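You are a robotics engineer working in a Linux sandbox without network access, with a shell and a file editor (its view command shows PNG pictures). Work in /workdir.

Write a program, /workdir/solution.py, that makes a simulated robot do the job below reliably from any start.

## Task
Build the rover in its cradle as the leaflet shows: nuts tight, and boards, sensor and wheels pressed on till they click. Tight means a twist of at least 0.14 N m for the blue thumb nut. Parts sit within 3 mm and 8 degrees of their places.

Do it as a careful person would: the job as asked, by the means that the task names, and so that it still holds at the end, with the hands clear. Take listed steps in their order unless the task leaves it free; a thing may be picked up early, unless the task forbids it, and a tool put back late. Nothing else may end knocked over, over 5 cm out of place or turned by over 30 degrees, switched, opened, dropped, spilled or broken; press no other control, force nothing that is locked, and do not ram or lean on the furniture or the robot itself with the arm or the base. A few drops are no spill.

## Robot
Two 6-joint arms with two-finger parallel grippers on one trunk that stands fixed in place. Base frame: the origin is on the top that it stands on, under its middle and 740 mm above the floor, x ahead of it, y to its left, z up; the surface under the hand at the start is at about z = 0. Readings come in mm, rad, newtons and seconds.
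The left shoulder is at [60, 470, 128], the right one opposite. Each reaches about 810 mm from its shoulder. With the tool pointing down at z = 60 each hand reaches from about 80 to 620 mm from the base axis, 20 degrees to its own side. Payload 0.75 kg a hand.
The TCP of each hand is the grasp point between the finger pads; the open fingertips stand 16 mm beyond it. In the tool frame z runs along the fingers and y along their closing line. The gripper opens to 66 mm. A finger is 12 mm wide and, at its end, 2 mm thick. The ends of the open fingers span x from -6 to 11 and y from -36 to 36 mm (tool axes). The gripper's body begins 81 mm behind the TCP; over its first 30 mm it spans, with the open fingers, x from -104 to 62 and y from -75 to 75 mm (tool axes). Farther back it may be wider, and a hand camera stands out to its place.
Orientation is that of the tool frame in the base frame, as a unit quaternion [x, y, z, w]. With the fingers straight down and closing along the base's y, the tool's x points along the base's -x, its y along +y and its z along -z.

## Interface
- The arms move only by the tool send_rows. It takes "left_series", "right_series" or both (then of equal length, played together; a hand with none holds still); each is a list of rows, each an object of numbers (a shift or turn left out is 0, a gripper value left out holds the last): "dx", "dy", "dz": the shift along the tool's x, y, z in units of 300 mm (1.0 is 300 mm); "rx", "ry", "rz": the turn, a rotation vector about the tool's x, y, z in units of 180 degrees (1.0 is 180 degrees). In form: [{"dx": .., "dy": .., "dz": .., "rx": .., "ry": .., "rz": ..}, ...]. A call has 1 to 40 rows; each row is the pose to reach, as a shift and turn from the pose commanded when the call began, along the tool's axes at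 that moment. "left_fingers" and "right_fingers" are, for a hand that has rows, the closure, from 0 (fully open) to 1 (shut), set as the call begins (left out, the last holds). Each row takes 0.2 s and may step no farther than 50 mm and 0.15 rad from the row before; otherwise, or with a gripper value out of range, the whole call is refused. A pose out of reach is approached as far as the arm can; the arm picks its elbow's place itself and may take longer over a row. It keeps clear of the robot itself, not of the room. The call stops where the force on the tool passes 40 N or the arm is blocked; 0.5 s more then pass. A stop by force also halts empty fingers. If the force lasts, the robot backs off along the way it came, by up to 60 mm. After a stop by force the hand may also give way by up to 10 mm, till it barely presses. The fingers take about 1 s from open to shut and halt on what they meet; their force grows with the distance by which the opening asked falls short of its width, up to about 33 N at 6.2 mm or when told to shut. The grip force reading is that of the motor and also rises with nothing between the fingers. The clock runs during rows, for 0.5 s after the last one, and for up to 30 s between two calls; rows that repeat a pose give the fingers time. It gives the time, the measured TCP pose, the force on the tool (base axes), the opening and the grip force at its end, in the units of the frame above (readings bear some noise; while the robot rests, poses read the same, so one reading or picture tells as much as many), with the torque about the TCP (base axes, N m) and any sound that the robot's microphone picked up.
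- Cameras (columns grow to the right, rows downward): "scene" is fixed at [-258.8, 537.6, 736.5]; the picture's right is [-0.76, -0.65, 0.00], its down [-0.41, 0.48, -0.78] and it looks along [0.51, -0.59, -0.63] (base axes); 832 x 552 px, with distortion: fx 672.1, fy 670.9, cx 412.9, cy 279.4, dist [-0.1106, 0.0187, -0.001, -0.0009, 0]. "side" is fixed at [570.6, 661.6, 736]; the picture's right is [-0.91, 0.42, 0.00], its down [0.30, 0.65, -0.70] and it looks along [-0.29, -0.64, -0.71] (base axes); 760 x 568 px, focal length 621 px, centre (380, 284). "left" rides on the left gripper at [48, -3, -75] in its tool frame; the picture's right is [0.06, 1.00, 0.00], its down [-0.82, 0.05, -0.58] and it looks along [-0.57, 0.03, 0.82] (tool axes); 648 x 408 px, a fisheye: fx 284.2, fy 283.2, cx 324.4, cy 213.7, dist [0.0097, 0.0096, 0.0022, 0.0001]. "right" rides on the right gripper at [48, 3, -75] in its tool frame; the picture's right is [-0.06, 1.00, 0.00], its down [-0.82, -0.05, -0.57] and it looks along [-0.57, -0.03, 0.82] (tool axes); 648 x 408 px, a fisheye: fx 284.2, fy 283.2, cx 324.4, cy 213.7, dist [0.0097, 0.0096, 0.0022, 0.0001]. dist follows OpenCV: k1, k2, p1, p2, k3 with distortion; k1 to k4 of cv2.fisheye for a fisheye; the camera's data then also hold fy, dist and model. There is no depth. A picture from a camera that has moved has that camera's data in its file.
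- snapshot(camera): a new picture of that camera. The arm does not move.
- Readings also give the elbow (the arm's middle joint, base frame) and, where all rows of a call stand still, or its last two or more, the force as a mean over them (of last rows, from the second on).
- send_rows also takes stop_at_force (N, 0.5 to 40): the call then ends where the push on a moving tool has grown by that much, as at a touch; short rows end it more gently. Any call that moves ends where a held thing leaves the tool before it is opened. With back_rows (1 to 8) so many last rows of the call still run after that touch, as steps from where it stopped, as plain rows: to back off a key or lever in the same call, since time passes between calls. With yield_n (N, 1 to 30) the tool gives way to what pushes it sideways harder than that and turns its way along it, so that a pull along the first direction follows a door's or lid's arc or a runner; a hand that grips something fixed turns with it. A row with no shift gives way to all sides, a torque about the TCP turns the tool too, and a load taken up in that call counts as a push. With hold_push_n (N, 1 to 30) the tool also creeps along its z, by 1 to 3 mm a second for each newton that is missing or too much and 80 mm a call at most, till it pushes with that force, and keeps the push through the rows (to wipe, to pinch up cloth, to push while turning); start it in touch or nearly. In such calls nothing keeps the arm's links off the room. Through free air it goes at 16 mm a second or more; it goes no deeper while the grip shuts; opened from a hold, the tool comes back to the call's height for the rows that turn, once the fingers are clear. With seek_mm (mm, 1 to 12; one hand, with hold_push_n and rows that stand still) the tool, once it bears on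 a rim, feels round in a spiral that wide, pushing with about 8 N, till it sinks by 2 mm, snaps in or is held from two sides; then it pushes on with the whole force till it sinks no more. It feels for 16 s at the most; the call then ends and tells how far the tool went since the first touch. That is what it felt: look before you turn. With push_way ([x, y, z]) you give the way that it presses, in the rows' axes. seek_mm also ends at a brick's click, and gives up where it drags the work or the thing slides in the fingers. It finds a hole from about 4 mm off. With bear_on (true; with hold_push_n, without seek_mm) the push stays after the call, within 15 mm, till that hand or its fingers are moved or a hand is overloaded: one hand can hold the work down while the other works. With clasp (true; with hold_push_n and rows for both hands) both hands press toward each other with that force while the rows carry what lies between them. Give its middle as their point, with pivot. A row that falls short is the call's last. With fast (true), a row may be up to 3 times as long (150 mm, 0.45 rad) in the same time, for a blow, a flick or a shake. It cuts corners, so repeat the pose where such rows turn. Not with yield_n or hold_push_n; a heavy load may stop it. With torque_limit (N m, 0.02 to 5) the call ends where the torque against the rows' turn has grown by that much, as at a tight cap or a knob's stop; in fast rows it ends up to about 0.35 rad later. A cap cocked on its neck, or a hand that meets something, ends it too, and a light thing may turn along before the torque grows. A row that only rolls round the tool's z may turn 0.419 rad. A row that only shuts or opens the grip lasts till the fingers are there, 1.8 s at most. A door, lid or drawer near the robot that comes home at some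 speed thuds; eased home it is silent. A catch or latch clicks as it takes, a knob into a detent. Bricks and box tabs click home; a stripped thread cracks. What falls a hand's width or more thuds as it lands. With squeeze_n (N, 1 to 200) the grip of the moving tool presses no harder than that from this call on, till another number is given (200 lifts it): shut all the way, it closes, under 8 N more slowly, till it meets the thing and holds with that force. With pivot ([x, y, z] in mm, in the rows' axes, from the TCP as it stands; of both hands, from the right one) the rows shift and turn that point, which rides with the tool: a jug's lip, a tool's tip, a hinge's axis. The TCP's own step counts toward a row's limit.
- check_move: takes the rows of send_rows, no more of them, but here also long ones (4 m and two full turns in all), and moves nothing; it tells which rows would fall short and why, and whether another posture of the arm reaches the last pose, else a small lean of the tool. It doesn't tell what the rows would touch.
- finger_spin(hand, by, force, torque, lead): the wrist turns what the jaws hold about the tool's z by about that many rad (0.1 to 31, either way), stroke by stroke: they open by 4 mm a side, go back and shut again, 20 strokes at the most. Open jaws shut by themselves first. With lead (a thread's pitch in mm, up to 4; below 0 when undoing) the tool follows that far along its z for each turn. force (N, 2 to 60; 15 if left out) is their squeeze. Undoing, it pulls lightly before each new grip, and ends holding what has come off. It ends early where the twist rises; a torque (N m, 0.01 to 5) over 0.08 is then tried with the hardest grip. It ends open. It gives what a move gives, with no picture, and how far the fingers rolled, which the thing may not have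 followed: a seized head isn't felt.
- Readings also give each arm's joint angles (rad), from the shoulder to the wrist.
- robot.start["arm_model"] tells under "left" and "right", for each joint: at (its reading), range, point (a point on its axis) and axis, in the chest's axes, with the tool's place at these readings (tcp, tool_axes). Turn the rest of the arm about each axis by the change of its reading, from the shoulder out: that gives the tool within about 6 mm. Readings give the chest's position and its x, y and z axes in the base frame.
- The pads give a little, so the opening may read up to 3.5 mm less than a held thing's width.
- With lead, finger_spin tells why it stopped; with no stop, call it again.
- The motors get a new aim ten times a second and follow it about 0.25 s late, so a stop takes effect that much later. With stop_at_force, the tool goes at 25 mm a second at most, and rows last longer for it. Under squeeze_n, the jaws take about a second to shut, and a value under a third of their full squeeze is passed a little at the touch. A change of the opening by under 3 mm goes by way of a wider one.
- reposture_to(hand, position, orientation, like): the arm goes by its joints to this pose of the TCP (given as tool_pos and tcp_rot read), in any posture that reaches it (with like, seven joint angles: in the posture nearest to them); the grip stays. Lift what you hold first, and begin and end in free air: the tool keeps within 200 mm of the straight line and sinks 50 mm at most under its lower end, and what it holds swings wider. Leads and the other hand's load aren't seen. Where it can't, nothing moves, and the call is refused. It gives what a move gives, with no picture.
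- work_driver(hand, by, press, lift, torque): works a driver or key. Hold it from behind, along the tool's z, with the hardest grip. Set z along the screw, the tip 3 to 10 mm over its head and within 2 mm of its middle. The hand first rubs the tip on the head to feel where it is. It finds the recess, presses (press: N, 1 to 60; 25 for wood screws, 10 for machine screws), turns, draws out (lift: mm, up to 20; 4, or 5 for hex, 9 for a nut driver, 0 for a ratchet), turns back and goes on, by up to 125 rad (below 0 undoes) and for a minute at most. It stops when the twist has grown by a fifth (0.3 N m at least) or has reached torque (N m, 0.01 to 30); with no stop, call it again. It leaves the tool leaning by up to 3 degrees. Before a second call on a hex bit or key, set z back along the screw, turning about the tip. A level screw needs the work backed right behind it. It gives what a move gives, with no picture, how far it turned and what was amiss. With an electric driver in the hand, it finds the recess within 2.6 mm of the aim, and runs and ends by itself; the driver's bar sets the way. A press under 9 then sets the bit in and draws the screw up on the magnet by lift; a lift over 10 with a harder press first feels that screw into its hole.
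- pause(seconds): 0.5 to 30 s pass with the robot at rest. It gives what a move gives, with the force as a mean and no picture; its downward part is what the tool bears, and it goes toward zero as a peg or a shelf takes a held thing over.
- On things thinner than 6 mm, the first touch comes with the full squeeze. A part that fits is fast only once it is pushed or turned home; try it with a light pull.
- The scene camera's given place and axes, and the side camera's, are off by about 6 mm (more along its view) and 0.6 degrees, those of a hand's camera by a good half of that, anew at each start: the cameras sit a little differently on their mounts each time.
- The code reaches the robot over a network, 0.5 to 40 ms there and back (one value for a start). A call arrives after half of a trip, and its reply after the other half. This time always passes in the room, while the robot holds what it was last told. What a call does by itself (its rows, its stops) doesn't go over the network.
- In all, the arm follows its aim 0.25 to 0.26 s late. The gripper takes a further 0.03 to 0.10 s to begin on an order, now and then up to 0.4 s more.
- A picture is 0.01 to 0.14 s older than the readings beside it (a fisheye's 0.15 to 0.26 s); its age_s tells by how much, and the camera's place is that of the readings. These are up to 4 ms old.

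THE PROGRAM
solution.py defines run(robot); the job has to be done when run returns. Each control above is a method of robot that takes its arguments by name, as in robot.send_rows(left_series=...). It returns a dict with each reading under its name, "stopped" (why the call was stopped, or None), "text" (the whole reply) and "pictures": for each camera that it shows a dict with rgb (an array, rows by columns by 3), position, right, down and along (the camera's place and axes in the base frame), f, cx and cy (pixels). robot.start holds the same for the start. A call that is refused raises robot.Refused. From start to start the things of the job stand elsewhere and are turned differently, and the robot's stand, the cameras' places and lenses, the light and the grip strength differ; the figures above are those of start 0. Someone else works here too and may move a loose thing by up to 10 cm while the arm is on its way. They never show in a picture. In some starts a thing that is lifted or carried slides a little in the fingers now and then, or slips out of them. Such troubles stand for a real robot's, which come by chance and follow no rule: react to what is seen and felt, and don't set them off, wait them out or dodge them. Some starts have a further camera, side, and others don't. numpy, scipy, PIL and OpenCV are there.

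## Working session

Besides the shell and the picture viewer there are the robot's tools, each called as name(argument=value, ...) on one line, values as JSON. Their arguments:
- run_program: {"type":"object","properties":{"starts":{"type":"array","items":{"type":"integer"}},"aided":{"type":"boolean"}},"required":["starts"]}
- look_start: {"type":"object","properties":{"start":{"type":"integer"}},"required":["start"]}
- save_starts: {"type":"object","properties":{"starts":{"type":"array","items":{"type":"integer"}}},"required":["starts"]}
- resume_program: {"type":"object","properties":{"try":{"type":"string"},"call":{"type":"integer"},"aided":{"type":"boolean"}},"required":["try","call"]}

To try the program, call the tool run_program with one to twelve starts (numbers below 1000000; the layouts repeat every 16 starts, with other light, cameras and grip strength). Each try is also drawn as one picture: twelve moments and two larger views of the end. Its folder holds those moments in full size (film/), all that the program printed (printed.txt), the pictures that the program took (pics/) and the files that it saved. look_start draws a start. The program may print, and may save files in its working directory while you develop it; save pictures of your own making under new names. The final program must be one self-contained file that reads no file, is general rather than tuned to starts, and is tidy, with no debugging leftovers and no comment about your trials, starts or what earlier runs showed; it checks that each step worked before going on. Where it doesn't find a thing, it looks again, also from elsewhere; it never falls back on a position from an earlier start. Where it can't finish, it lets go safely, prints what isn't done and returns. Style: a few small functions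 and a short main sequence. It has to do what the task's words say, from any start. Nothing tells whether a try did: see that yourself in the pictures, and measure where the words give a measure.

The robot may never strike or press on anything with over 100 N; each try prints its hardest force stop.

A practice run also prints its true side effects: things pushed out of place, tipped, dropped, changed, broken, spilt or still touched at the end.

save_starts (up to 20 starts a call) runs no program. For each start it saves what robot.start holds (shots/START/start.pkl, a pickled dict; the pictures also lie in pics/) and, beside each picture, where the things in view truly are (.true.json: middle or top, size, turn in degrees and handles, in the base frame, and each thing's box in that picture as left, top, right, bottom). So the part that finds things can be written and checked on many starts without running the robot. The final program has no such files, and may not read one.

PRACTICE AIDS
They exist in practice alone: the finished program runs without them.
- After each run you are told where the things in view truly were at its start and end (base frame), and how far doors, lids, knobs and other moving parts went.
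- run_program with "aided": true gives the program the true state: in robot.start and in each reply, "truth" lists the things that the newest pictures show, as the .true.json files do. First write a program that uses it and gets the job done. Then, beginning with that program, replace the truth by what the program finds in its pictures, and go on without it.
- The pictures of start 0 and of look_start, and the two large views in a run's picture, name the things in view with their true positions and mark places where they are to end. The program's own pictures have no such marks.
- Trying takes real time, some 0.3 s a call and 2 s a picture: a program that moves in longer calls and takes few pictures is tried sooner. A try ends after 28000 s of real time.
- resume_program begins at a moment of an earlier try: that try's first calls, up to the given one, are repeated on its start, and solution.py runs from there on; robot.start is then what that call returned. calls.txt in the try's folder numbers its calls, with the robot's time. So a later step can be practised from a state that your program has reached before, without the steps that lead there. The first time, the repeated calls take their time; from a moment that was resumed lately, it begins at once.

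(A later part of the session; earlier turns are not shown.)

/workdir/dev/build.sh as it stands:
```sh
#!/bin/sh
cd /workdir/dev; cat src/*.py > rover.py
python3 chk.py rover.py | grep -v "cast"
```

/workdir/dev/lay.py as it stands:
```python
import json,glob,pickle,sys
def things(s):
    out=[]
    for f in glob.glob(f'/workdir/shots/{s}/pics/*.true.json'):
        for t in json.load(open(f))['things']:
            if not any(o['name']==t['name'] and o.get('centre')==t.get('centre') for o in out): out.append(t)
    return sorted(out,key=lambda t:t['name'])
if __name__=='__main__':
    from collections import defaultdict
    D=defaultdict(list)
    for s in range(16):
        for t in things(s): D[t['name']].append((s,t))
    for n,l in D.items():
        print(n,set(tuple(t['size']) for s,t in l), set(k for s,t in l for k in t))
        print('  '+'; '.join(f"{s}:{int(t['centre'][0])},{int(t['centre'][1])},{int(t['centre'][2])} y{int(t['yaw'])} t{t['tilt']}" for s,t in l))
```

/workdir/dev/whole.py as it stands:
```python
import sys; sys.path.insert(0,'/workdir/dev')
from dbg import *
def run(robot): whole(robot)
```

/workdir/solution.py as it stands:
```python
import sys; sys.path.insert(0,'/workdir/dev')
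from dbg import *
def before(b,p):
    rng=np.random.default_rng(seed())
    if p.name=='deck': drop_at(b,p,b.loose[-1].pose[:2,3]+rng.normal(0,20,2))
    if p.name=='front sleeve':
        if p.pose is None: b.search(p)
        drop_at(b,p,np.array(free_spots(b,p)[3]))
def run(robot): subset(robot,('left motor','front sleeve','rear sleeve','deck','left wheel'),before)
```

```bash
cd /workdir; cat dev/src/7_skills.py; cat dev/dbg.py
```

```text
# ---------------------------------------------------------------- handling

def sight(bench, arm, part, widest):
    """Place a loose part by a new picture from close by."""
    view, others = arm.look(), bench.things(part)
    match = view.fit(part.shape, part.pose, doubt((3, 3, 1), (1, 1, 3)), others, widest)
    if match.score < .45:
        raise Setback("it is not where it was")
    part.pose = match.pose


def straddle(bench, arm, part, grip):
    """Line the open fingers up over the part by sight, and lower them around it."""
    bias, over, way = np.zeros(6), grip @ shift(z=-15), (part.pose @ grip)[:3, 2]
    for _ in range(4):
        arm.approach(moved(part.pose @ over, bias), way)
        sight(bench, arm, part, 8)
        bias += (difference(arm.aim, arm.tool) - bias) * .5
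        error = difference(inv(part.pose @ over) @ arm.tool, np.eye(4))
        log("pick", error, bias)
        if norm(error[:2]) < 1.3 and norm(error[3:]) < .03:
            break
    arm.move(arm.line(arm.aim @ shift(z=15 - error[2]), 3))
    arm.level((part.pose @ grip)[2, 3])


def grasp(bench, arm, part, grip, width):
    bench.travel(arm, part.pose @ grip @ shift(z=-60))
    sight(bench, arm, part, 16)
    straddle(bench, arm, part, grip)
    arm.open(0)
    log("closed", difference(arm.tool, part.pose @ grip), arm.opening, arm.reply[arm.name + "_gripper_force"])
    if abs(arm.opening - width + 1.5) > 4:
        raise Setback("the fingers missed it")


def pick(bench, arm, part, grip):
    grasp(bench, arm, part, grip, part.width)
    slip = difference(inv(arm.tool) @ part.pose, inv(grip)) * (1, 0, 1, 0, 1, 0)
    arm.part, arm.hold = part, moved(inv(grip), slip)
    arm.first_hold, arm.source = arm.hold, part.pose
    arm.move(arm.line(shift(z=part.travel + 3) @ arm.aim, 4) + arm.line(arm.aim @ shift(z=-40), 8))


def measure(bench, arm):
    """Place the held part and the rover by one new picture. Gives the part's pose in its seat's frame."""
    part = arm.part
    for _ in range(2):
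        view = arm.look()
        held = view.fit(part.shape, arm.tool @ arm.first_hold, doubt((1.5, .7, 1), (1, 2, 1), arm.tool), bench.things(part),
                        start=arm.tool @ arm.hold)
        part.pose = held.pose
        rover = best(view.fit(bench.rover.shape, bench.plate, doubt((2, 2, .7), (.2, .2, .7)), bench.things(bench.rover),
                              widest, bench.rover.pose) for widest in (8, 24))
        miss = difference(inv(rover.pose @ part.seat) @ held.pose, np.eye(4))
        log("miss", miss, held.score, rover.score, difference(inv(arm.tool) @ held.pose, arm.first_hold))
        if min(held.score, rover.score) > .35:
            bench.rover.pose, arm.hold = rover.pose, inv(arm.tool) @ held.pose
            return miss
        arm.move([])
    raise Setback("it has moved in the fingers" if held.score < rover.score else "the rover is not where it was")


def proud(part, miss):
    """How far the highest corner of a part stands out of its seat."""
    return miss[2] + abs(part.shape.points[:, 1::-1] @ (miss[3], -miss[4])).max()


def centring(bench, part, miss):
    """A small force towards the middle of the seat."""
    return -(bench.plate @ part.seat)[:3, :2] @ np.clip(1.5 * miss[:2], -3, 3)


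def insert(bench, arm, way):
    """Line the held part up before its seat by sight, and start it in."""
    part = arm.part

    def mouth():
        return bench.rover.pose @ part.seat @ shift(z=part.travel - 1) @ inv(arm.hold)

    bench.travel(arm, pose(-18 * way) @ mouth())
    measure(bench, arm)
    path = arm.jacobian(arm.aimed)[:3] @ arm.nudge(way)
    drift, bias, arm.snapped = path @ (bench.plate @ part.seat)[:3, :2], np.zeros(6), False
    for attempt in range(14):
        arm.approach(moved(pose(-path * (4 if attempt else 7)) @ mouth(), bias), way)
        miss = measure(bench, arm)
        bias = np.clip(bias + (difference(arm.aim, arm.tool) - bias) * max(1 / (1.5 + attempt), .3), -6, 6)
        swing = abs(miss[5]) * part.shape.radii.max() / 2 / len(part.turns)
        if norm(miss[:2] + drift * (miss[2] - part.travel + 1)) + swing < .6 + .08 * attempt:
            arm.move(arm.leg(arm.aimed + arm.nudge(way) * (miss[2] - part.travel + 3.5), 6))
            log("dipped")
            miss = measure(bench, arm)
            if miss[2] > part.travel - 2 and not part.crown:
                arm.press(way, 3, .018, centring(bench, part, miss))
                log("shaken")
                miss = measure(bench, arm)
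            if miss[2] < part.travel - 2 or arm.snapped:
                return miss
    raise Setback("it does not go in")


def lower(bench, arm, way, miss):
    """Slide a part the rest of the way into its seat, shaking it where it sticks."""
    part = arm.part
    for force in (3, 3, 5, 3, 8, 12):
        last = np.inf
        while 4 < miss[2] < last - 1:
            arm.move(arm.line(pose(way * min(miss[2] - 1, 8)) @ arm.aim, 2))
            last, miss = miss[2], measure(bench, arm)
        arm.press(way, force, .015, centring(bench, part, miss))
        log("pressed")
        miss = measure(bench, arm)
        if miss[2] < 1.2 and proud(part, miss) < 2:
            return
    raise Setback("it does not go all the way in")


def regrip(bench, arm, nut, squeeze):
    """Take a nut on its stud so that the wrist turns about its axis."""
    for attempt in range(4):
        sight(bench, arm, nut, 16)
        nut.pose = pose(nut.pose[:3, 3], (0, 0, np.arctan2(-arm.aim[1, 0], -arm.aim[0, 0])))
        ideal = arm.forward(arm.inverse(nut.pose @ shift(z=20) @ DOWN @ shift(-1.5), .38))
        error = difference(inv(ideal) @ arm.tool, np.eye(4))
        log("regrip", error, nut.pose[:3, 3])
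        if norm(error[:3] * (1, .6, .15)) < 1.5 + .3 * attempt and norm(error[3:5]) < .04:
            break
        straddle(bench, arm, nut, inv(nut.pose) @ ideal)
    arm.level(ideal[2, 3])
    arm.open(0, squeeze)


def stroke(bench, arm, nut, angle, squeeze, limit):
    """Turn a nut by the angle with a new grip. Tells whether the torque reading reached the limit before that."""
    arm.move(arm.roll(-angle / 2))
    regrip(bench, arm, nut, squeeze)
    held, seen = arm.opening, []
    for torque in arm.twists(angle / 2, 5):
        log(seen.append(round(100 * torque)))
        if torque > limit or arm.opening < held - 1.2:
            break
    log("twist", limit, seen, held, arm.opening)
    arm.move([])
    arm.open(nut.width + 11)
    return torque > limit


def tighten(bench, nut):
    arm = bench.nearest(nut.pose)
    bench.travel(arm, arm.facing(nut.pose[:3, 3]) @ shift(z=50) @ DOWN)
    arm.open(nut.width + 11)
    friction = np.mean(list(arm.twists(2, 0)))
    for _ in range(14):
        if stroke(bench, arm, nut, 5.4, 20, friction + .09) and all(
                stroke(bench, arm, nut, 1.4, 200, friction + TIGHT + .05) for _ in range(2)):
            arm.rise(35)
            return confirm(bench, nut, nut.home)
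    raise Setback("it does not come tight")


def release(arm):
    arm.open(arm.opening + NARROW + 1)
    arm.part = None
    arm.rise(35)


def touch(bench, arm, part):
    """Set the shut fingertips just over a part's crown."""
    arm.open(0)
    sight(bench, arm, part, 8)
    arm.approach(pose(apply(part.pose, part.crown) + 3 * Z - apply(arm.tool, FINGERTIP)) @ arm.aim, -Z)


def set_down(bench, arm, T):
    bench.travel(arm, shift(z=15) @ T @ inv(arm.hold))
    arm.move(arm.line(shift(z=(T - arm.tool @ arm.hold)[2, 3] - 4) @ arm.aim, 2))
    arm.stay()
    arm.move([])
    arm.part.pose = arm.tool @ arm.hold
    release(arm)


def fetch(bench, part):
    """Get the part into a hand that can bring it to its seat, and give that arm."""
    for _ in range(4):
        source, target, *further = plan(bench, part)
        log(part.name, source.arm.name, source.cost, target.cost, len(further), source.pose[:3, 3], rotvec(source.grip @ DOWN) * 57.3)
        part.pose = source.pose
        pick(bench, source.arm, part, source.grip)
        if not further:
            part.seat = inv(bench.plate) @ target.pose
            return source.arm
        set_down(bench, source.arm, target.pose)
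    raise Setback("no arm gets a hold that suits its place")


def confirm(bench, part, place):
    """See that a part sits in its place."""
    arm = bench.busy
    arm.open(66)
    view = arm.look()
    rover = view.fit(bench.rover.shape.joined(part.shape, place), bench.rover.pose, doubt(2, .3), (), 8)
    match = view.fit(part.shape, rover.pose @ place, doubt((1.5, 1.5, .8), 2), bench.things(part), 12)
    miss = difference(inv(rover.pose @ place) @ match.pose, np.eye(4))
    log("placed", miss, match.score, rover.score)
    if match.score < .45 or norm(miss[:2]) > 2.5 or proud(part, miss) > 3.5:
        raise Setback("it does not sit in its place")


def place(bench, part):
    """Bring a part to its seat, and press it on if it is one that clicks."""
    arm = fetch(bench, part)
    log("SAVE")
    way = -(bench.plate @ part.seat)[:3, 2]
    miss = insert(bench, arm, way)
    if part.fastening != "click":
        lower(bench, arm, way, miss)
        release(arm)
        return confirm(bench, part, part.seat)
    if part.crown and not arm.snapped:
        release(arm)
        touch(bench, arm, part)
    arm.click(way)
    if not arm.snapped:
        raise Setback("it did not click")
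    release(arm)


def mount(bench, part):
    """Put a part on the rover and fasten it. A nut may be on its stud already."""
    threaded = part.fastening == "thread"
    if not threaded or norm((part.pose - bench.rover.pose @ part.seat)[:3, 3] * (1, 1, .5)) > 6:
        place(bench, part)
    if threaded:
        tighten(bench, part)
    bench.add(part)


def secure(bench):
    """If a part was heard to pop off, press on those that click, the last first, until it is heard to click again."""
    parts = [part for part in bench.fitted if part.fastening == "click"]
    for part in reversed(parts):
        if sum(arm.clicks for arm in bench.arms) < len(parts) and not part.crown:
            seat = bench.plate @ part.seat
            hold = min(chain(*holds(bench, part, seat, product(bench.arms, part.grips()), NARROW)), key=lambda hold: hold.cost)
            hold.arm.open(part.width + WIDE)
            grasp(bench, hold.arm, bench.rover, inv(bench.plate) @ hold.pose @ hold.grip, part.width)
            hold.arm.snapped = False
            hold.arm.click(-seat[:3, 2])
            release(hold.arm)
    if sum(arm.clicks for arm in bench.arms) < len(parts):
        raise Setback("something has popped off")


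def let_go(bench):
    """Get the working hand free and clear, laying what it holds back where it came from."""
    arm = bench.busy
    if arm:
        arm.settle()
        if arm.part:
            arm.part.pose = arm.tool @ arm.hold
        else:
            bench.snags += [apply(arm.tool, FINGERTIP + (0, side * arm.opening / 2, 0)) for side in SIDES]
        if arm.part and arm.opening > arm.part.width - 5:
            arm.move(arm.line(pose((arm.part.travel + 8) * (bench.plate @ arm.part.seat)[:3, 2]) @ arm.aim, 3))
            set_down(bench, arm, arm.source)
        else:
            release(arm)
        arm.open(66)


def persist(bench, part):
    """Mount a part, looking for it anew after each setback."""
    for attempt in range(7):
        try:
            if attempt:
                let_go(bench)
            if part in bench.loose:
                if attempt or part.pose is None:
                    bench.search(part)
                mount(bench, part)
            return secure(bench)
        except (Setback, bench.robot.Refused) as setback:
            print(f"The {part.name}: {setback}.")
            log("SETBACK")
    raise Setback(f"the {part.name} could not be mounted")


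def run(robot):
    bench = Bench(robot, kit())
    log("BENCH", bench)
    try:
        bench.prepare()
        bench.survey()
        log("SAVE")
        for part in list(bench.loose):
            persist(bench, part)
            log("SAVE", "done")
        print("The rover is built.")
    except (Setback, robot.Refused) as setback:
        print(f"Gave up: {setback}. Not done: {', '.join(part.name for part in bench.loose)}.")
    with suppress(Setback, robot.Refused):
        let_go(bench)
        bench.park(bench.busy or bench.arms[0])
import os,sys,time,pickle
os.environ['OMP_NUM_THREADS']='1'; os.environ['OPENBLAS_NUM_THREADS']='1'
import rover
from rover import *
np.set_printoptions(suppress=True,precision=2,linewidth=200)
LOOKS=[]; 
_look=Arm.look
def look(self):
    v=_look(self); v.n=len(LOOKS)
    LOOKS.append(dict(hand=self.name,reading=self.reading,opening=self.opening,camera=v.camera,tool=self.tool,call=self.robot.n,truth=self.robot.truth,picture={k:x for k,x in v.picture.items() if k!='rgb'}))
    return v
Arm.look=look
class Spy:
    def __init__(s,r): s.r=r; s.start=r.start; s.Refused=r.Refused; s.n=0; s.truth=r.start.get('truth'); s.t=0
    def __getattr__(s,name):
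        def f(**k):
            o=getattr(s.r,name)(**k); s.n+=1; s.truth=o.get('truth') or s.truth; s.t=o.get('time_s',s.t)
            extra={k:v for k,v in o.items() if not k.startswith(('left_','right_','chest','text','time_s','pictures','truth','stops so','stopped in')) and 'allow a turn' not in k and v is not None}
            if extra and name not in('snapshot','check_move'): print('  !',s.n,name,extra)
            return o
        return f
import glob,json
from lib import sheet,up
def load(run):
    L=pickle.load(open(f'/workdir/runs/{run}/looks.pkl','rb')); F=sorted((f for f in glob.glob(f'/workdir/runs/{run}/pics/*.png') if '/000_' not in f and f.endswith(('left.png','right.png'))),key=lambda f:int(os.path.basename(f).split('_')[0]))
    for l,f in zip(L,F[-len(L):]): l['file']=f
    return L
def picture(l): return dict(l['picture'],rgb=cv2.imread(l['file'])[...,::-1])
def view_of(l,arm=None):
    if arm: arm.reading=l['reading']; tool=arm.tool; cam=tool@arm.mount
    else: tool,cam=l['tool'],l['camera']
    return View(picture(l),cam,[(fingers(round(l['opening'])),tool)])
def draw(v,items,k=1,crop=None,others=(),gamma=.75,at=None):
    im=up((255*(v.picture['rgb']/255)**gamma).astype('uint8'),k); allp=[]
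    for i,(sh,T) in enumerate(items):
        w,px,n,st=v.outline(sh,T,[x for j,x in enumerate(items) if j!=i]+list(others))
        if not len(w): continue
        off,cl=v.edge_offsets(px,n,st,2); allp.append(px)
        for p,o,c in zip(px,off,cl): cv2.circle(im,tuple(int(round(16*((x+.5)*k-.5))) for x in p),8,(0,255,0) if abs(o)<1 and c>.2 else (255,0,255),-1,cv2.LINE_AA,4)
    if crop:
        c=at if at is not None else (allp[0].min(0)+allp[0].max(0))/2 if allp else v.centre
        im=cv2.getRectSubPix(im,(int(crop[0]*k),int(crop[1]*k)),(float(round(c[0]*k))+.5,float(round(c[1]*k))+.5))
    return im
import lay
def offline(run,first=12):
    L=load(run); arms=[Arm(None,s) for s in SIDES]; A={a.name:a for a in arms}; S=[]
    for a in arms:
        ms=[]
        for l in [l for l in L if l['hand']==a.name][:3]:
            v=view_of(l,a); v.blinds=[]; m=v.fit(fingers(66),a.tool,doubt(4,.35),(),24); m.pose=inv(m.pose)@v.camera; ms.append(m)
        a.mount=best(ms).pose; print(a.name,[(round(float(m.score),2),inv(m.pose)[:3,3].round(1).tolist()) for m in ms])
    for l in L[first:]:
        a=A[l['hand']]; v=view_of(l,a); m=best(v.find(chassis(),(),doubt(20,5)))
        print(round(m.score,2),end=' ')
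        if m.score>.5: S.append((a,l['reading'],m,v.camera))
    C=calibrate(arms,S); print('\nchassis',C[:3,3],rotvec(C)[2]*57.3,[np.degrees(a.offsets) for a in arms])
    r=np.array([difference(a.forward(q+a.offsets)@a.mount@inv(c)@m.pose,C) for a,q,m,c in S])*[1,1,1,57,57,57]; print('res',r.std(0),[inv(a.mount)[:3,3] for a in arms])
    return L,A,C
STATE={}
def fmt(x):
    if isinstance(x,np.ndarray):
        if x.shape==(6,): x=x*[1,1,1,57.3,57.3,57.3]
        return '['+' '.join(f'{v:.1f}' for v in x.ravel())+']'
    return f'{x:.2f}' if isinstance(x,float) else str(x)
def log(*a):
    if a[0] is None: return
    if not isinstance(a[0],str): a=('',*a)
    if a[0]=='BENCH': STATE['b']=a[1]; return
    b=STATE.get('b'); r=b.robot if b else None
    if a[0]=='SETBACK' and r.truth: print('   truth',[(t['name'][-8:],*map(int,t['centre']),t['tilt']) for t in r.truth])
    if a[0] in ('SAVE','SETBACK') and r:
        for o in (b,*b.arms): o.robot=None
        pickle.dump(b,open(f'state{r.n}.pkl','wb'))
        for o in (b,*b.arms): o.robot=r
    print(f'{r.n}/{len(LOOKS)-1}' if r else '',*map(fmt,a),*([f't={r.t:.0f}'] if a[0]=='SAVE' else []))
rover.log=log
_fit=View.fit
def fit(self,shape,*a,**k):
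    m=_fit(self,shape,*a,**k)
    if hasattr(self,'n') and sys._getframe(1).f_code.co_name!='refine': LOOKS[self.n].setdefault('fits',[]).append((shape,m.pose,m.score))
    return m
View.fit=fit
def session(robot,body,state=None):
    sys.stdout=open("log.txt","w",buffering=1); robot=Spy(robot); t=time.time()
    if state:
        b=pickle.load(open(f'/workdir/runs/{state[0]}/state{state[1]}.pkl','rb')); robot.n=state[1]
        for o in (b,*b.arms): o.robot=robot
    else: b=Bench(robot,kit())
    STATE['b']=b
    try: body(b)
    except Exception:
        import traceback; traceback.print_exc(file=sys.stdout,limit=-3)
    finally: pickle.dump(TRACE,open('trace.pkl','wb')); pickle.dump(LOOKS,open('looks.pkl','wb')); print('real',round(time.time()-t),'cpu',round(time.process_time()))
def show(run,idx,k=1,crop=None,n=3,lines=True):
    L=load(run); ims=[]
    for i in idx:
        v=view_of(L[i]); last={id(s):(s,T) for s,T,_ in sorted(L[i].get('fits',[]),key=lambda f:f[2])}
        im=np.ascontiguousarray(draw(v,list(last.values()) if lines else [],k,crop,at=v.centre-[0,35])); cv2.putText(im,str(i),(3,14),0,.5,(255,255,0)); ims.append(im)
    sheet(ims,n)

def _getstate(v): return dict(picture=v.picture,camera=v.camera,blinds=v.blinds)
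def _setstate(v,d): v.__init__(d['picture'],d['camera'],d['blinds'])
View.__getstate__=_getstate; View.__setstate__=_setstate
def whole(robot): session(robot,lambda b: rover.run(b.robot))
def onward(robot,state,first=None):
    def body(b):
        if first: first(b)
        for p in list(b.loose): persist(b,p)
    session(robot,body,state)
TRACE=[]
_take=Arm.take
def take(self,reply):
    _take(self,reply)
    if self.robot is not None and hasattr(self.robot,'n'):
        TRACE.append(dict(n=self.robot.n,hand=self.name,reading=self.reading,aimed=getattr(self,'aimed',None),offsets=self.offsets,tool=self.tool,opening=self.opening,force=reply[self.name+'_force'],torque=reply[self.name+'_torque'],grip=reply[self.name+'_gripper_force'],by=[sys._getframe(k).f_code.co_name for k in (1,2,3,4)]))
Arm.take=take
def trace(run,a,b):
    for t in pickle.load(open(f'/workdir/runs/{run}/trace.pkl','rb')):
        if a<=t['n']<=b: print(t['n'],t['hand'][0],fmt(t['tool'][:3,3]),((t['reading']+t['offsets']-t['aimed'])*1000).round().astype(int),t['opening'],t['force'],'<'.join(t['by'][1:]))
def seed(): return int(os.getcwd().split('start')[-1])
def truth_of(b,key): return [(*map(int,t['centre']),t['tilt']) for t in b.robot.truth if key in t['name']]
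def subset(robot,names,before=None):
    """run with only some parts mounted; before(bench,part) may inject a fault"""
    def body(b):
        b.prepare(); b.survey(); log('SAVE')
        for p in list(b.loose):
            if p.name in names:
                try:
                    if before: before(b,p)
                except Setback as e: print('inject failed',e); let_go(b)
                try: persist(b,p); log('SAVE','done')
                except Setback as e: print('Gave up',e); let_go(b)
    session(robot,body)
def drop_at(b,p,xy,z=140):
    if p.pose is None: b.search(p)
    arm=fetch(b,p); T=arm.aim.copy(); T[:3,3]=[*xy,z]; b.travel(arm,T); arm.open(66); arm.open(0)
    let_go(b); b.search(p); log('DROPPED',p.name,np.array(xy,float),str([(t['name'][-6:],*map(int,t['centre']),t['tilt']) for t in b.robot.truth if norm(np.array(t['centre'][:2])-xy)<130]))
```

```bash
cd /workdir; grep -vE "miss|pick |pressed|dipped|shaken" runs/056_start1/log.txt | cut -c1-220 | sed -n 1,90p
```

```text
67/30 SAVE t=137
70/30 left motor left 5.60 10.93 0 [180.7 76.9 -0.6] [0.0 -0.0 180.0]
79/33 closed [-0.5 0.8 -0.1 0.2 -0.1 -0.2] 17.60 32.70
80/33 SAVE t=182
105/44 placed [0.0 0.3 0.1 0.9 0.2 0.3] 0.90 0.88
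105/44 SAVE done t=225
108/44 front sleeve right 5.63 8.62 0 [197.0 -78.6 -0.9] [0.0 -0.0 0.0]
119/48 closed [0.1 0.9 -0.9 0.4 -0.1 -0.6] 11.70 33.20
  ! 122 send_rows {'heard': 'thud'}
131/50 around 0.99 [100.8 -103.6 115.1] [174.7 -21.0 2.9] [174.7 -21.0 2.9 125.6 5.6 122.3]
131/50 DROPPED front sleeve [100.0 -100.0] [('sleeve', 184, -24, 6, 90), (' motor', 157, -192, 11, 90), ('y pack', 91, 8, 9, 0)]
The front sleeve: no arm can bring it to its place.
   truth [('ar motor', 377, 40, 45, 90), ('r sleeve', 184, -24, 6, 90), ('ar motor', 157, -192, 11, 90), ('r sleeve', 483, 79, 11, 0), ('ery pack', 91, 8, 9, 0), ('ver deck', 382, 359, 10, 3), ('er wheel', 390, 185, 27, 
133/50 SETBACK
141/52 around 0.99 [174.7 -21.0 2.9] [173.0 -24.1 4.1] [173.0 -24.1 4.1 -133.5 6.0 -118.0]
The front sleeve: no arm can bring it to its place.
   truth [('ar motor', 377, 40, 45, 90), ('r sleeve', 184, -24, 6, 90), ('ar motor', 157, -192, 11, 90), ('r sleeve', 483, 79, 11, 0), ('ery pack', 91, 8, 9, 0), ('ver deck', 382, 359, 10, 3), ('er wheel', 390, 185, 27, 
143/52 SETBACK
151/54 around 0.97 [173.0 -24.1 4.1] [172.7 -24.1 4.3] [172.7 -24.1 4.3 -131.5 8.7 -118.0]
The front sleeve: no arm can bring it to its place.
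   truth [('ar motor', 377, 40, 45, 90), ('r sleeve', 184, -24, 6, 90), ('ar motor', 157, -192, 11, 90), ('r sleeve', 483, 79, 11, 0), ('ery pack', 91, 8, 9, 0), ('ver deck', 382, 359, 10, 3), ('er wheel', 390, 185, 27, 
153/54 SETBACK
161/56 around 0.97 [172.7 -24.1 4.3] [172.9 -24.1 3.8] [172.9 -24.1 3.8 -131.1 8.7 -118.5]
The front sleeve: no arm can bring it to its place.
   truth [('ar motor', 377, 40, 45, 90), ('r sleeve', 184, -24, 6, 90), ('ar motor', 157, -192, 11, 90), ('r sleeve', 483, 79, 11, 0), ('ery pack', 91, 8, 9, 0), ('ver deck', 382, 359, 10, 3), ('er wheel', 390, 185, 27, 
163/56 SETBACK
171/58 around 0.96 [172.9 -24.1 3.8] [172.8 -23.8 4.9] [172.8 -23.8 4.9 133.0 0.3 118.1]
The front sleeve: no arm can bring it to its place.
   truth [('ar motor', 377, 40, 45, 90), ('r sleeve', 184, -24, 6, 90), ('ar motor', 157, -192, 11, 90), ('r sleeve', 483, 79, 11, 0), ('ery pack', 91, 8, 9, 0), ('ver deck', 382, 359, 10, 3), ('er wheel', 390, 185, 27, 
173/58 SETBACK
181/60 around 0.98 [172.8 -23.8 4.9] [172.9 -24.0 4.0] [172.9 -24.0 4.0 -134.0 3.4 -120.1]
The front sleeve: no arm can bring it to its place.
   truth [('ar motor', 377, 40, 45, 90), ('r sleeve', 184, -24, 6, 90), ('ar motor', 157, -192, 11, 90), ('r sleeve', 483, 79, 11, 0), ('ery pack', 91, 8, 9, 0), ('ver deck', 382, 359, 10, 3), ('er wheel', 390, 185, 27, 
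183/60 SETBACK
191/62 around 0.98 [172.9 -24.0 4.0] [172.8 -24.0 4.4] [172.8 -24.0 4.4 -132.1 7.6 -118.5]
The front sleeve: no arm can bring it to its place.
   truth [('ar motor', 377, 40, 45, 90), ('r sleeve', 184, -24, 6, 90), ('ar motor', 157, -192, 11, 90), ('r sleeve', 483, 79, 11, 0), ('ery pack', 91, 8, 9, 0), ('ver deck', 382, 359, 10, 3), ('er wheel', 390, 185, 27, 
193/62 SETBACK
Gave up the front sleeve could not be mounted
200/62 rear sleeve left 7.84 12.36 0 [486.7 74.4 -0.6] [0.0 -10.0 0.0]
212/65 closed [0.3 -0.2 0.4 -0.2 -0.4 -0.3] 11.70 33.50
213/65 SAVE t=463
234/74 placed [0.6 0.0 0.0 -0.3 -0.4 -0.0] 1.00 0.93
234/74 SAVE done t=491
237/74 deck left 8.97 12.78 0 [389.0 353.4 2.9] [0.0 -0.0 0.0]
243/76 closed [0.7 -0.9 0.7 -0.1 -0.1 -0.3] 55.00 33.10
255/78 around 0.91 [392.6 194.3 125.9] [428.4 227.0 14.4] [429.2 227.2 14.6 -17.2 -2.7 -10.2]
255/78 DROPPED deck [401.4 190.2] [('r deck', 424, 234, 20, 17), (' wheel', 389, 150, 15, 10), ('mb nut', 416, 89, 7, 0), ('sensor', 459, 165, 14, 0)]
258/78 deck left 15.93 18.58 0 [429.2 227.2 14.6] [0.0 -10.0 0.0]
264/80 closed [1.5 -0.0 0.1 0.0 -0.1 -0.0] 55.00 32.80
265/80 SAVE t=552
286/89 placed [-1.7 1.0 -1.5 3.1 -4.3 -0.8] 0.54 0.51
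The deck: it does not sit in its place.
   truth [('ar motor', 378, 40, 45, 90), ('r sleeve', 184, -24, 6, 90), ('ar motor', 157, -192, 11, 90), ('r sleeve', 408, -9, 45, 1), ('ery pack', 91, 8, 9, 0), ('ver deck', 350, -10, 56, 9), ('er wheel', 389, 150, 15, 
286/89 SETBACK
295/91 around 0.96 [351.8 -13.3 56.1] [352.5 -13.3 51.0] [352.5 -13.3 51.0 5.1 -7.8 -0.5]
298/91 deck right 18.34 10.26 0 [352.5 -13.3 51.0] [-15.7 0.0 179.3]
306/94 closed [-1.5 0.2 -1.4 0.1 0.2 -0.1] 55.00 32.60
307/94 SAVE t=626
326/102 placed [-0.3 -0.6 -1.4 3.7 -2.8 0.8] 0.46 0.50
The deck: it does not sit in its place.
   truth [('ar motor', 378, 40, 45, 90), ('r sleeve', 184, -24, 6, 90), ('ar motor', 157, -192, 11, 90), ('r sleeve', 408, -9, 45, 1), ('ery pack', 91, 8, 9, 0), ('ver deck', 349, -10, 57, 9), ('er wheel', 389, 150, 15, 
326/102 SETBACK
334/104 around 0.95 [352.0 -13.1 56.9] [351.6 -13.2 51.6] [351.6 -13.2 51.6 5.1 -7.3 -0.7]
337/104 deck right 15.79 15.91 0 [351.6 -13.2 51.6] [0.0 -0.0 180.0]
343/106 closed [1.0 0.2 0.6 -0.0 -0.2 -0.1] 55.00 32.70
344/106 SAVE t=691
The deck: it does not go all the way in.
   truth [('ar motor', 378, 39, 45, 89), ('r sleeve', 184, -24, 6, 90), ('ar motor', 157, -192, 11, 90), ('r sleeve', 408, -10, 46, 0), ('ery pack', 91, 8, 9, 0), ('ver deck', 349, -10, 58, 9), ('er wheel', 389, 150, 15,
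374/118 SETBACK
386/120 around 0.96 [352.6 -12.5 51.2] [352.1 -13.1 51.5] [352.1 -13.1 51.5 4.4 -7.3 -0.9]
389/120 deck right 15.78 15.40 0 [352.1 -13.1 51.5] [0.0 -0.0 180.0]
397/122 closed [-0.6 0.0 -0.7 0.1 -0.0 -0.0] 55.00 33.20
398/122 SAVE t=792
The deck: it does not go all the way in.
   truth [('ar motor', 378, 40, 45, 89), ('r sleeve', 184, -24, 6, 90), ('ar motor', 157, -192, 11, 90), ('r sleeve', 408, -9, 46, 0), ('ery pack', 91, 8, 9, 0), ('ver deck', 350, -10, 58, 9), ('er wheel', 389, 150, 15, 
433/136 SETBACK
445/138 around 0.97 [353.3 -12.8 62.4] [352.7 -13.1 60.9] [352.7 -13.1 60.9 -3.7 0.1 -1.3]
448/138 deck right 11.03 10.66 0 [352.7 -13.1 60.9] [-15.7 0.0 179.3]
454/140 closed [-0.2 -0.6 -2.2 -0.3 0.1 -0.0] 55.00 33.60
455/140 SAVE t=899
The deck: it does not go all the way in.
   truth [('ar motor', 378, 40, 45, 89), ('r sleeve', 184, -24, 6, 90), ('ar motor', 157, -192, 11, 90), ('r sleeve', 408, -9, 45, 0), ('ery pack', 91, 8, 9, 0), ('ver deck', 350, -10, 57, 9), ('er wheel', 389, 150, 15, 
481/150 SETBACK
493/152 around 0.94 [353.2 -13.0 62.7] [352.3 -13.6 51.0] [352.3 -13.6 51.0 7.0 -7.9 -0.5]
496/152 deck right 17.17 15.36 0 [352.3 -13.6 51.0] [0.0 -0.0 180.0]
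504/155 closed [0.1 1.0 0.1 -0.0 -0.0 -0.1] 55.00 32.50
505/155 SAVE t=993
The deck: it does not go all the way in.
   truth [('ar motor', 378, 40, 45, 89), ('r sleeve', 184, -24, 6, 90), ('ar motor', 157, -192, 11, 90), ('r sleeve', 408, -9, 46, 0), ('ery pack', 91, 8, 9, 0), ('ver deck', 350, -10, 58, 9), ('er wheel', 389, 150, 15, 
```

```bash
cd /workdir; diff -r dev/src_055 dev/src | head -230
```

```text
diff -r dev/src_055/2_view.py dev/src/2_view.py
126a127,129
>     def colours(self, points):
>         return cv2.remap(self.balanced, np.float32([self.project(points)]), None, cv2.INTER_LINEAR)[0]
> 
129,130c132
<         pixels = self.project(points).astype(int)
<         return self.shows(pixels).all() and abs(tint(self.balanced[pixels[:, 1], pixels[:, 0]]) - tint(PALETTE[0]))[:, :2].max() < .09
---
>         return abs(tint(self.colours(points)) - tint(PALETTE[0]))[:, :2].max() < .09
176,180c178,183
<     def find(self, part, others, prior, height=0):
<         """Matches of the part, lying on something of that height, to each patch of its colour."""
<         middle = part.shape.points.mean(0)
<         for patch in self.patches(part.colour):
<             spot = self.ground(patch[0], height + 10)
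---
>     def find(self, part, others, rests=None):
>         """Matches of the part, lying in one of the ways given, to each patch of its colour."""
>         prior = doubt((8, 8, 1 + part.tilt), (part.tilt, part.tilt, 10))
>         for patch, rest in product(self.patches(part.colour), rests or part.rests):
>             middle = apply(rest, part.shape.points.mean(0))
>             spot = self.ground(patch[0], middle[2])
183,185c186,187
<                 poses = [shift(z=height) @ turn(z=yaw) @ rest for rest in part.rests for yaw in ROUND
<                          if yaw < 360 / len(part.turns) or abs(rest[2, 2]) < .5]
<                 poses = [pose(self.ground(patch[0], apply(T, middle)[2]) - apply(T, middle)) @ T for T in poses]
---
>                 yaws = range(0, 360 // len(part.turns) if abs(rest[2, 2]) > .5 else 360, 15)
>                 poses = [pose(spot) @ turn(z=yaw) @ pose(-middle) @ rest for yaw in yaws]
diff -r dev/src_055/3_parts.py dev/src/3_parts.py
5c5
< FINGERTIP = (3.4, 0, 16.4)
---
> PINCH, FINGERTIP = np.array([3, 0, 12]), np.array([3.4, 0, 16.4])    # in the tool frame
25c25,26
<     pitches: tuple = range(-40, 31, 10)
---
>     slides: tuple = (0,)         # how far along x from the handle they may hold it too
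>     pitches: tuple = (0, -10, 10, -20, 20, -30, 30, -40)
37c38,44
<     def grips(self, leans=(0,)):
---
>     @property
>     def falls(self):
>         """The ways it can lie when it has toppled."""
>         tipped = [self.rests[0] @ turn(y=90 * side) for side in SIDES]
>         return tuple(shift(z=-apply(T, self.shape.points)[:, 2].min()) @ T for T in tipped)
> 
>     def grips(self, leans=(0,), pitches=None):
39,40c46,47
<         return [shift(*self.handle) @ turn(z=flip) @ turn(y=pitch) @ turn(x=lean) @ DOWN @ shift(-3, 0, -12)
<                 for pitch, flip, lean in product(self.pitches, flips, leans)]
---
>         return [shift(slide) @ pose(self.handle) @ turn(z=flip) @ turn(y=pitch) @ turn(x=lean) @ DOWN @ pose(-PINCH)
>                 for slide, pitch, flip, lean in product(self.slides, pitches or self.pitches, flips, leans)]
59c66
<     return Part("chassis", Shape(prisms, 2), "red", rests=(shift(z=PLATE_HEIGHT),))
---
>     return Part("chassis", Shape(prisms, 2), "red", rests=(shift(z=PLATE_HEIGHT),), tilt=12)
72c79
<     return Part("battery", shape, "blue", shift(MIDDLE), 5.6, (0, 0, 12), 34, turns=(0, 180))
---
>     return Part("battery", shape, "blue", shift(MIDDLE), 5.6, (0, 0, 12), 34, (0, -18, 18), turns=(0, 180))
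84c91,92
<     return Part("deck", shape, "white", shift(MIDDLE, 0, 22.5), 14, (5, 0, 3.5), 56, rests=(shift(), shift(z=10)), tilt=5)
---
>     return Part("deck", shape, "white", shift(MIDDLE, 0, 22.5), 14, (5, 0, 3.5), 56, (0, -20, -40, 13),
>                 rests=(shift(), shift(z=10)), tilt=5)
103c111
<     return Part("controller", shape, "green", shift(MIDDLE, 0, 31.5), 4.5, (0, 0, 6.5), 54, fastening="click")
---
>     return Part("controller", shape, "green", shift(MIDDLE, 0, 31.5), 4.5, (0, 0, 6.5), 54, (0, -15, 15), fastening="click")
118c126,138
<                 (4, 0, 9.6), 56, pitches=(-90, -100, -80), turns=ROUND, rests=(shift(z=28) @ turn(x=90),), fastening="click")
---
>                 (4, 0, 9.6), 56, pitches=(-90, -100, -80), turns=ROUND,
>                 rests=(shift(z=28) @ turn(x=-90 * side) @ turn(z=90),), fastening="click")
> 
> 
> def bore_side(T, view, seat):
>     """A wheel's pose, turned over if need be: by the dark bore if a face shows squarely, else as it is in its seat."""
>     both = [T, T @ shift(z=19.2) @ turn(y=180)]
>     squareness = T[:3, 2] @ unit(T[:3, 3] - view.eye)
>     if abs(T[2, 2]) < .6:
>         return max(both, key=lambda U: U[:3, 2] @ seat[:3, 2])
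>     facing, averted = both if squareness > 0 else both[::-1]
>     middle, hub = (view.colours(apply(facing, np.c_[arc(0, 0, radius), np.zeros(24)])).mean() for radius in (1, 4))
>     return facing if middle < .8 * hub else averted
138c158,159
<     behind = [box("black", -125, 62, -25, 25, -150, -81), box("black", -35, 35, -35, 35, -235, -111)]
---
>     behind = [box("black", -104, 62, -25, 25, -111, -81), box("black", -125, 62, -25, 25, -150, -111),
>               box("black", -35, 35, -35, 35, -235, -111)]
152a174,177
> 
> 
> def stand():
>     return Shape([box("wood", -27, 27, -21, 21, 0, 10)], 50)
diff -r dev/src_055/4_arm.py dev/src/4_arm.py
74c74,75
<         self.torque, self.opening = reply[f"{self.name}_torque"][2], reply[f"{self.name}_grip_width"]
---
>         self.push, self.torque = reply[f"{self.name}_force"][2], reply[f"{self.name}_torque"][2]
>         self.opening = reply[f"{self.name}_grip_width"]
161,162c162,166
<             if abs(height - self.tool[2, 3]) > 1.5:
<                 self.move(self.leg(self.aimed + self.nudge(Z) * (height - self.tool[2, 3]), 3))
---
>             excess = self.tool[2, 3] - height
>             if self.push > 8 and excess > 4:
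>                 raise Setback("the fingers came down on something")
>             if excess < -1.5 or excess > 1.5 and self.push < 8:
>                 self.move(self.leg(self.aimed - self.nudge(Z) * excess, 3))
diff -r dev/src_055/5_bench.py dev/src/5_bench.py
4c4
< FURNITURE, CRADLE = furniture(), cradle()
---
> FURNITURE = furniture()
41c41,42
<         self.busy, self.plate, self.overview = None, None, []
---
>         self.busy = self.plate = None
>         self.overview, self.fixtures, self.snags = [], [], []
57,58c58
<         cradles = [] if self.plate is None else [(CRADLE, self.plate)]
<         return min(points[:, 2].min() + 2, *(shape.gap(T, points, most) for shape, T in cradles + self.things(but)))
---
>         return min(points[:, 2].min() + 2, *(shape.gap(T, points, most) for shape, T in self.fixtures + self.things(but)))
108c108
<         matches = (best(view.find(self.rover, (), doubt(20, 5))) for askew in (0, 15) for view in self.views(askew))
---
>         matches = (best(view.find(self.rover, ())) for askew in (0, 15) for view in self.views(askew))
115c115
<             match = best(view.find(self.rover, (), doubt(20, 5)))
---
>             match = best(view.find(self.rover, ()))
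118a119
>         self.fixtures.append((cradle(), self.plate))
128a130,131
>         self.fixtures += [(stand(), pose(apply(part.pose, part.shape.middles[1]) * (1, 1, 0)))
>                           for part in self.loose if "wheel" in part.name and part.pose is not None]
130c133,137
<     def spot(self, parts, views):
---
>     def vacant(self, part, T):
>         """Whether no other thing is known to be where the part would be."""
>         return all(shape.gap(U, apply(T, part.shape.middles[:1]), 2) >= 2 for shape, U in self.things(part)[1:])
> 
>     def spot(self, parts, views, rests=None):
133,143c140,147
<         matches = [(match, part) for part in parts for view in views
<                    for match in view.find(part, others, doubt((8, 8, 1 + part.tilt), (part.tilt, part.tilt, 10)))
<                    if match.score > .4]
<         for match, part in sorted(matches, key=lambda pair: -pair[0].score):
<             middle = apply(match.pose, part.shape.middles[:1])
<             taken = any(shape.gap(T, middle, 5) < 5 for shape, T in self.things()[1:])
<             side = apply(inv(self.plate), match.pose[:3, 3])[1] * part.seat[1, 3]
<             if part.pose is None and not taken and (side >= 0 or len(parts) == 1):
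<                 part.pose = match.pose
<                 if (self.plate @ part.seat)[:3, 2] @ part.pose[:3, 2] < -.5:
<                     part.pose = part.pose @ shift(z=19.2) @ turn(y=180)
---
>         matches = [(match, part, view) for part in parts for view in views for match in view.find(part, others, rests)]
>         for match, part, view in sorted(matches, key=lambda found: -found[0].score):
>             if part.pose is None and match.score > .4 and self.vacant(part, match.pose):
>                 if len(parts) == 1 or apply(inv(self.plate), match.pose[:3, 3])[1] * part.seat[1, 3] >= 0:
>                     self.note(part, match.pose, view)
> 
>     def note(self, part, T, view):
>         part.pose = bore_side(T, view, self.plate @ part.seat) if "wheel" in part.name else T
147c151
<         others, prior = self.things(), doubt(6, 7)
---
>         others, prior = self.things(part), doubt(6, 7)
153,154c157,159
<         """Seek a part from close by: where it was, or beneath there on the rover or the table."""
<         below = [shift(z=-drop) @ last for drop in range(0, max(int(last[2, 3]), 0) + 1, 6)]
---
>         """Seek a part from close by, around and beneath where it was: upright on the table, toppled, or on the rover."""
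>         part.pose = None
>         below = [shift(z=-drop) @ last for drop in range(0, int(last[2, 3]) + 1, 6)]
157,164c162,169
<         raised = [match.pose for view, height in product(views, (35, 65)) if below[-1][2, 3] > 30
<                   for match in view.find(part, self.things(), doubt(8, 8), height) if match.score > .3]
<         match = best(self.compare(part, guess, views) for guess in below[-5:] + raised)
<         if match.score > .55:
<             part.pose = match.pose
<         else:
<             self.spot([part], views)
<         log("around", match.score, last[:3, 3], match.pose[:3, 3], part.pose is not None and part.pose[:3, 3])
---
>         rests = [*part.falls, *(shift(z=height) @ part.rests[0] for height in (35, 65))]
>         odd = [match.pose for view in views for match in view.find(part, self.things(), rests)
>                if match.score > .3 and self.vacant(part, match.pose)]
>         match = best(self.compare(part, guess, views) for guess in below[-5:] + odd)
>         self.spot([part], views)
>         if match.score > .55 and (part.pose is None or match.score > self.compare(part, part.pose, views).score + .1):
>             self.note(part, match.pose, views[1])
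>         log("around", match.score, last[:3, 3], match.pose[:3, 3], part.pose is not None and difference(part.pose, np.eye(4)))
167,170c172,174
<         """Find a part anew, around where it was or anywhere on the table."""
<         last, part.pose = part.pose, None
<         if last is not None:
<             self.look_around(part, last)
---
>         """Find a part anew: around where it was, anywhere on the table, or at its seat."""
>         if part.pose is not None:
>             self.look_around(part, part.pose)
173,175c177,178
<                 self.spot([part], list(self.views(askew)))
<         if part.pose is None:
<             self.look_around(part, self.rover.pose @ part.seat @ shift(z=part.travel))
---
>                 self.spot([part], list(self.views(askew)), part.rests + part.falls)
>                 self.look_around(part, self.rover.pose @ part.seat @ shift(z=part.travel) if part.pose is None else part.pose)
diff -r dev/src_055/6_plan.py dev/src/6_plan.py
33,34c33,35
<     near = bench.clearance(apply(T, np.vstack([shut, spread])), part, 12)
<     far = min(bench.clearance(apply(shift(z=lift) @ T, body), part, 40) for lift in (0, 60, 120))
---
>     points, back = apply(T, np.vstack([shut, spread, spread[::3] - 45 * Z])), T @ shift(z=-60)
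>     near = bench.clearance(points, part, 12)
>     far = min(bench.clearance(apply(U, body), part, 40) for U in (T, back, shift(z=60) @ T, shift(z=60) @ back))
37c38,39
<     return (slant / 12) ** 2 + 2 * lean + 30 / (near + 2) + 120 / far + (angles[2] - .19) ** -2 + (angles[5] / 2.8) ** 8
---
>     crowding = 30 / (near + 2) + 120 / far + sum(15 * (norm(points - snag, axis=1).min() < 6) for snag in bench.snags)
>     return crowding + (slant / 12) ** 2 + 2 * lean + (angles[2] - .19) ** -2 + (angles[5] / 2.8) ** 8
43c45,50
```

```bash
cd /workdir
cp dev/whole.py solution.py; dev/build.sh
```

```text
(no output)
```

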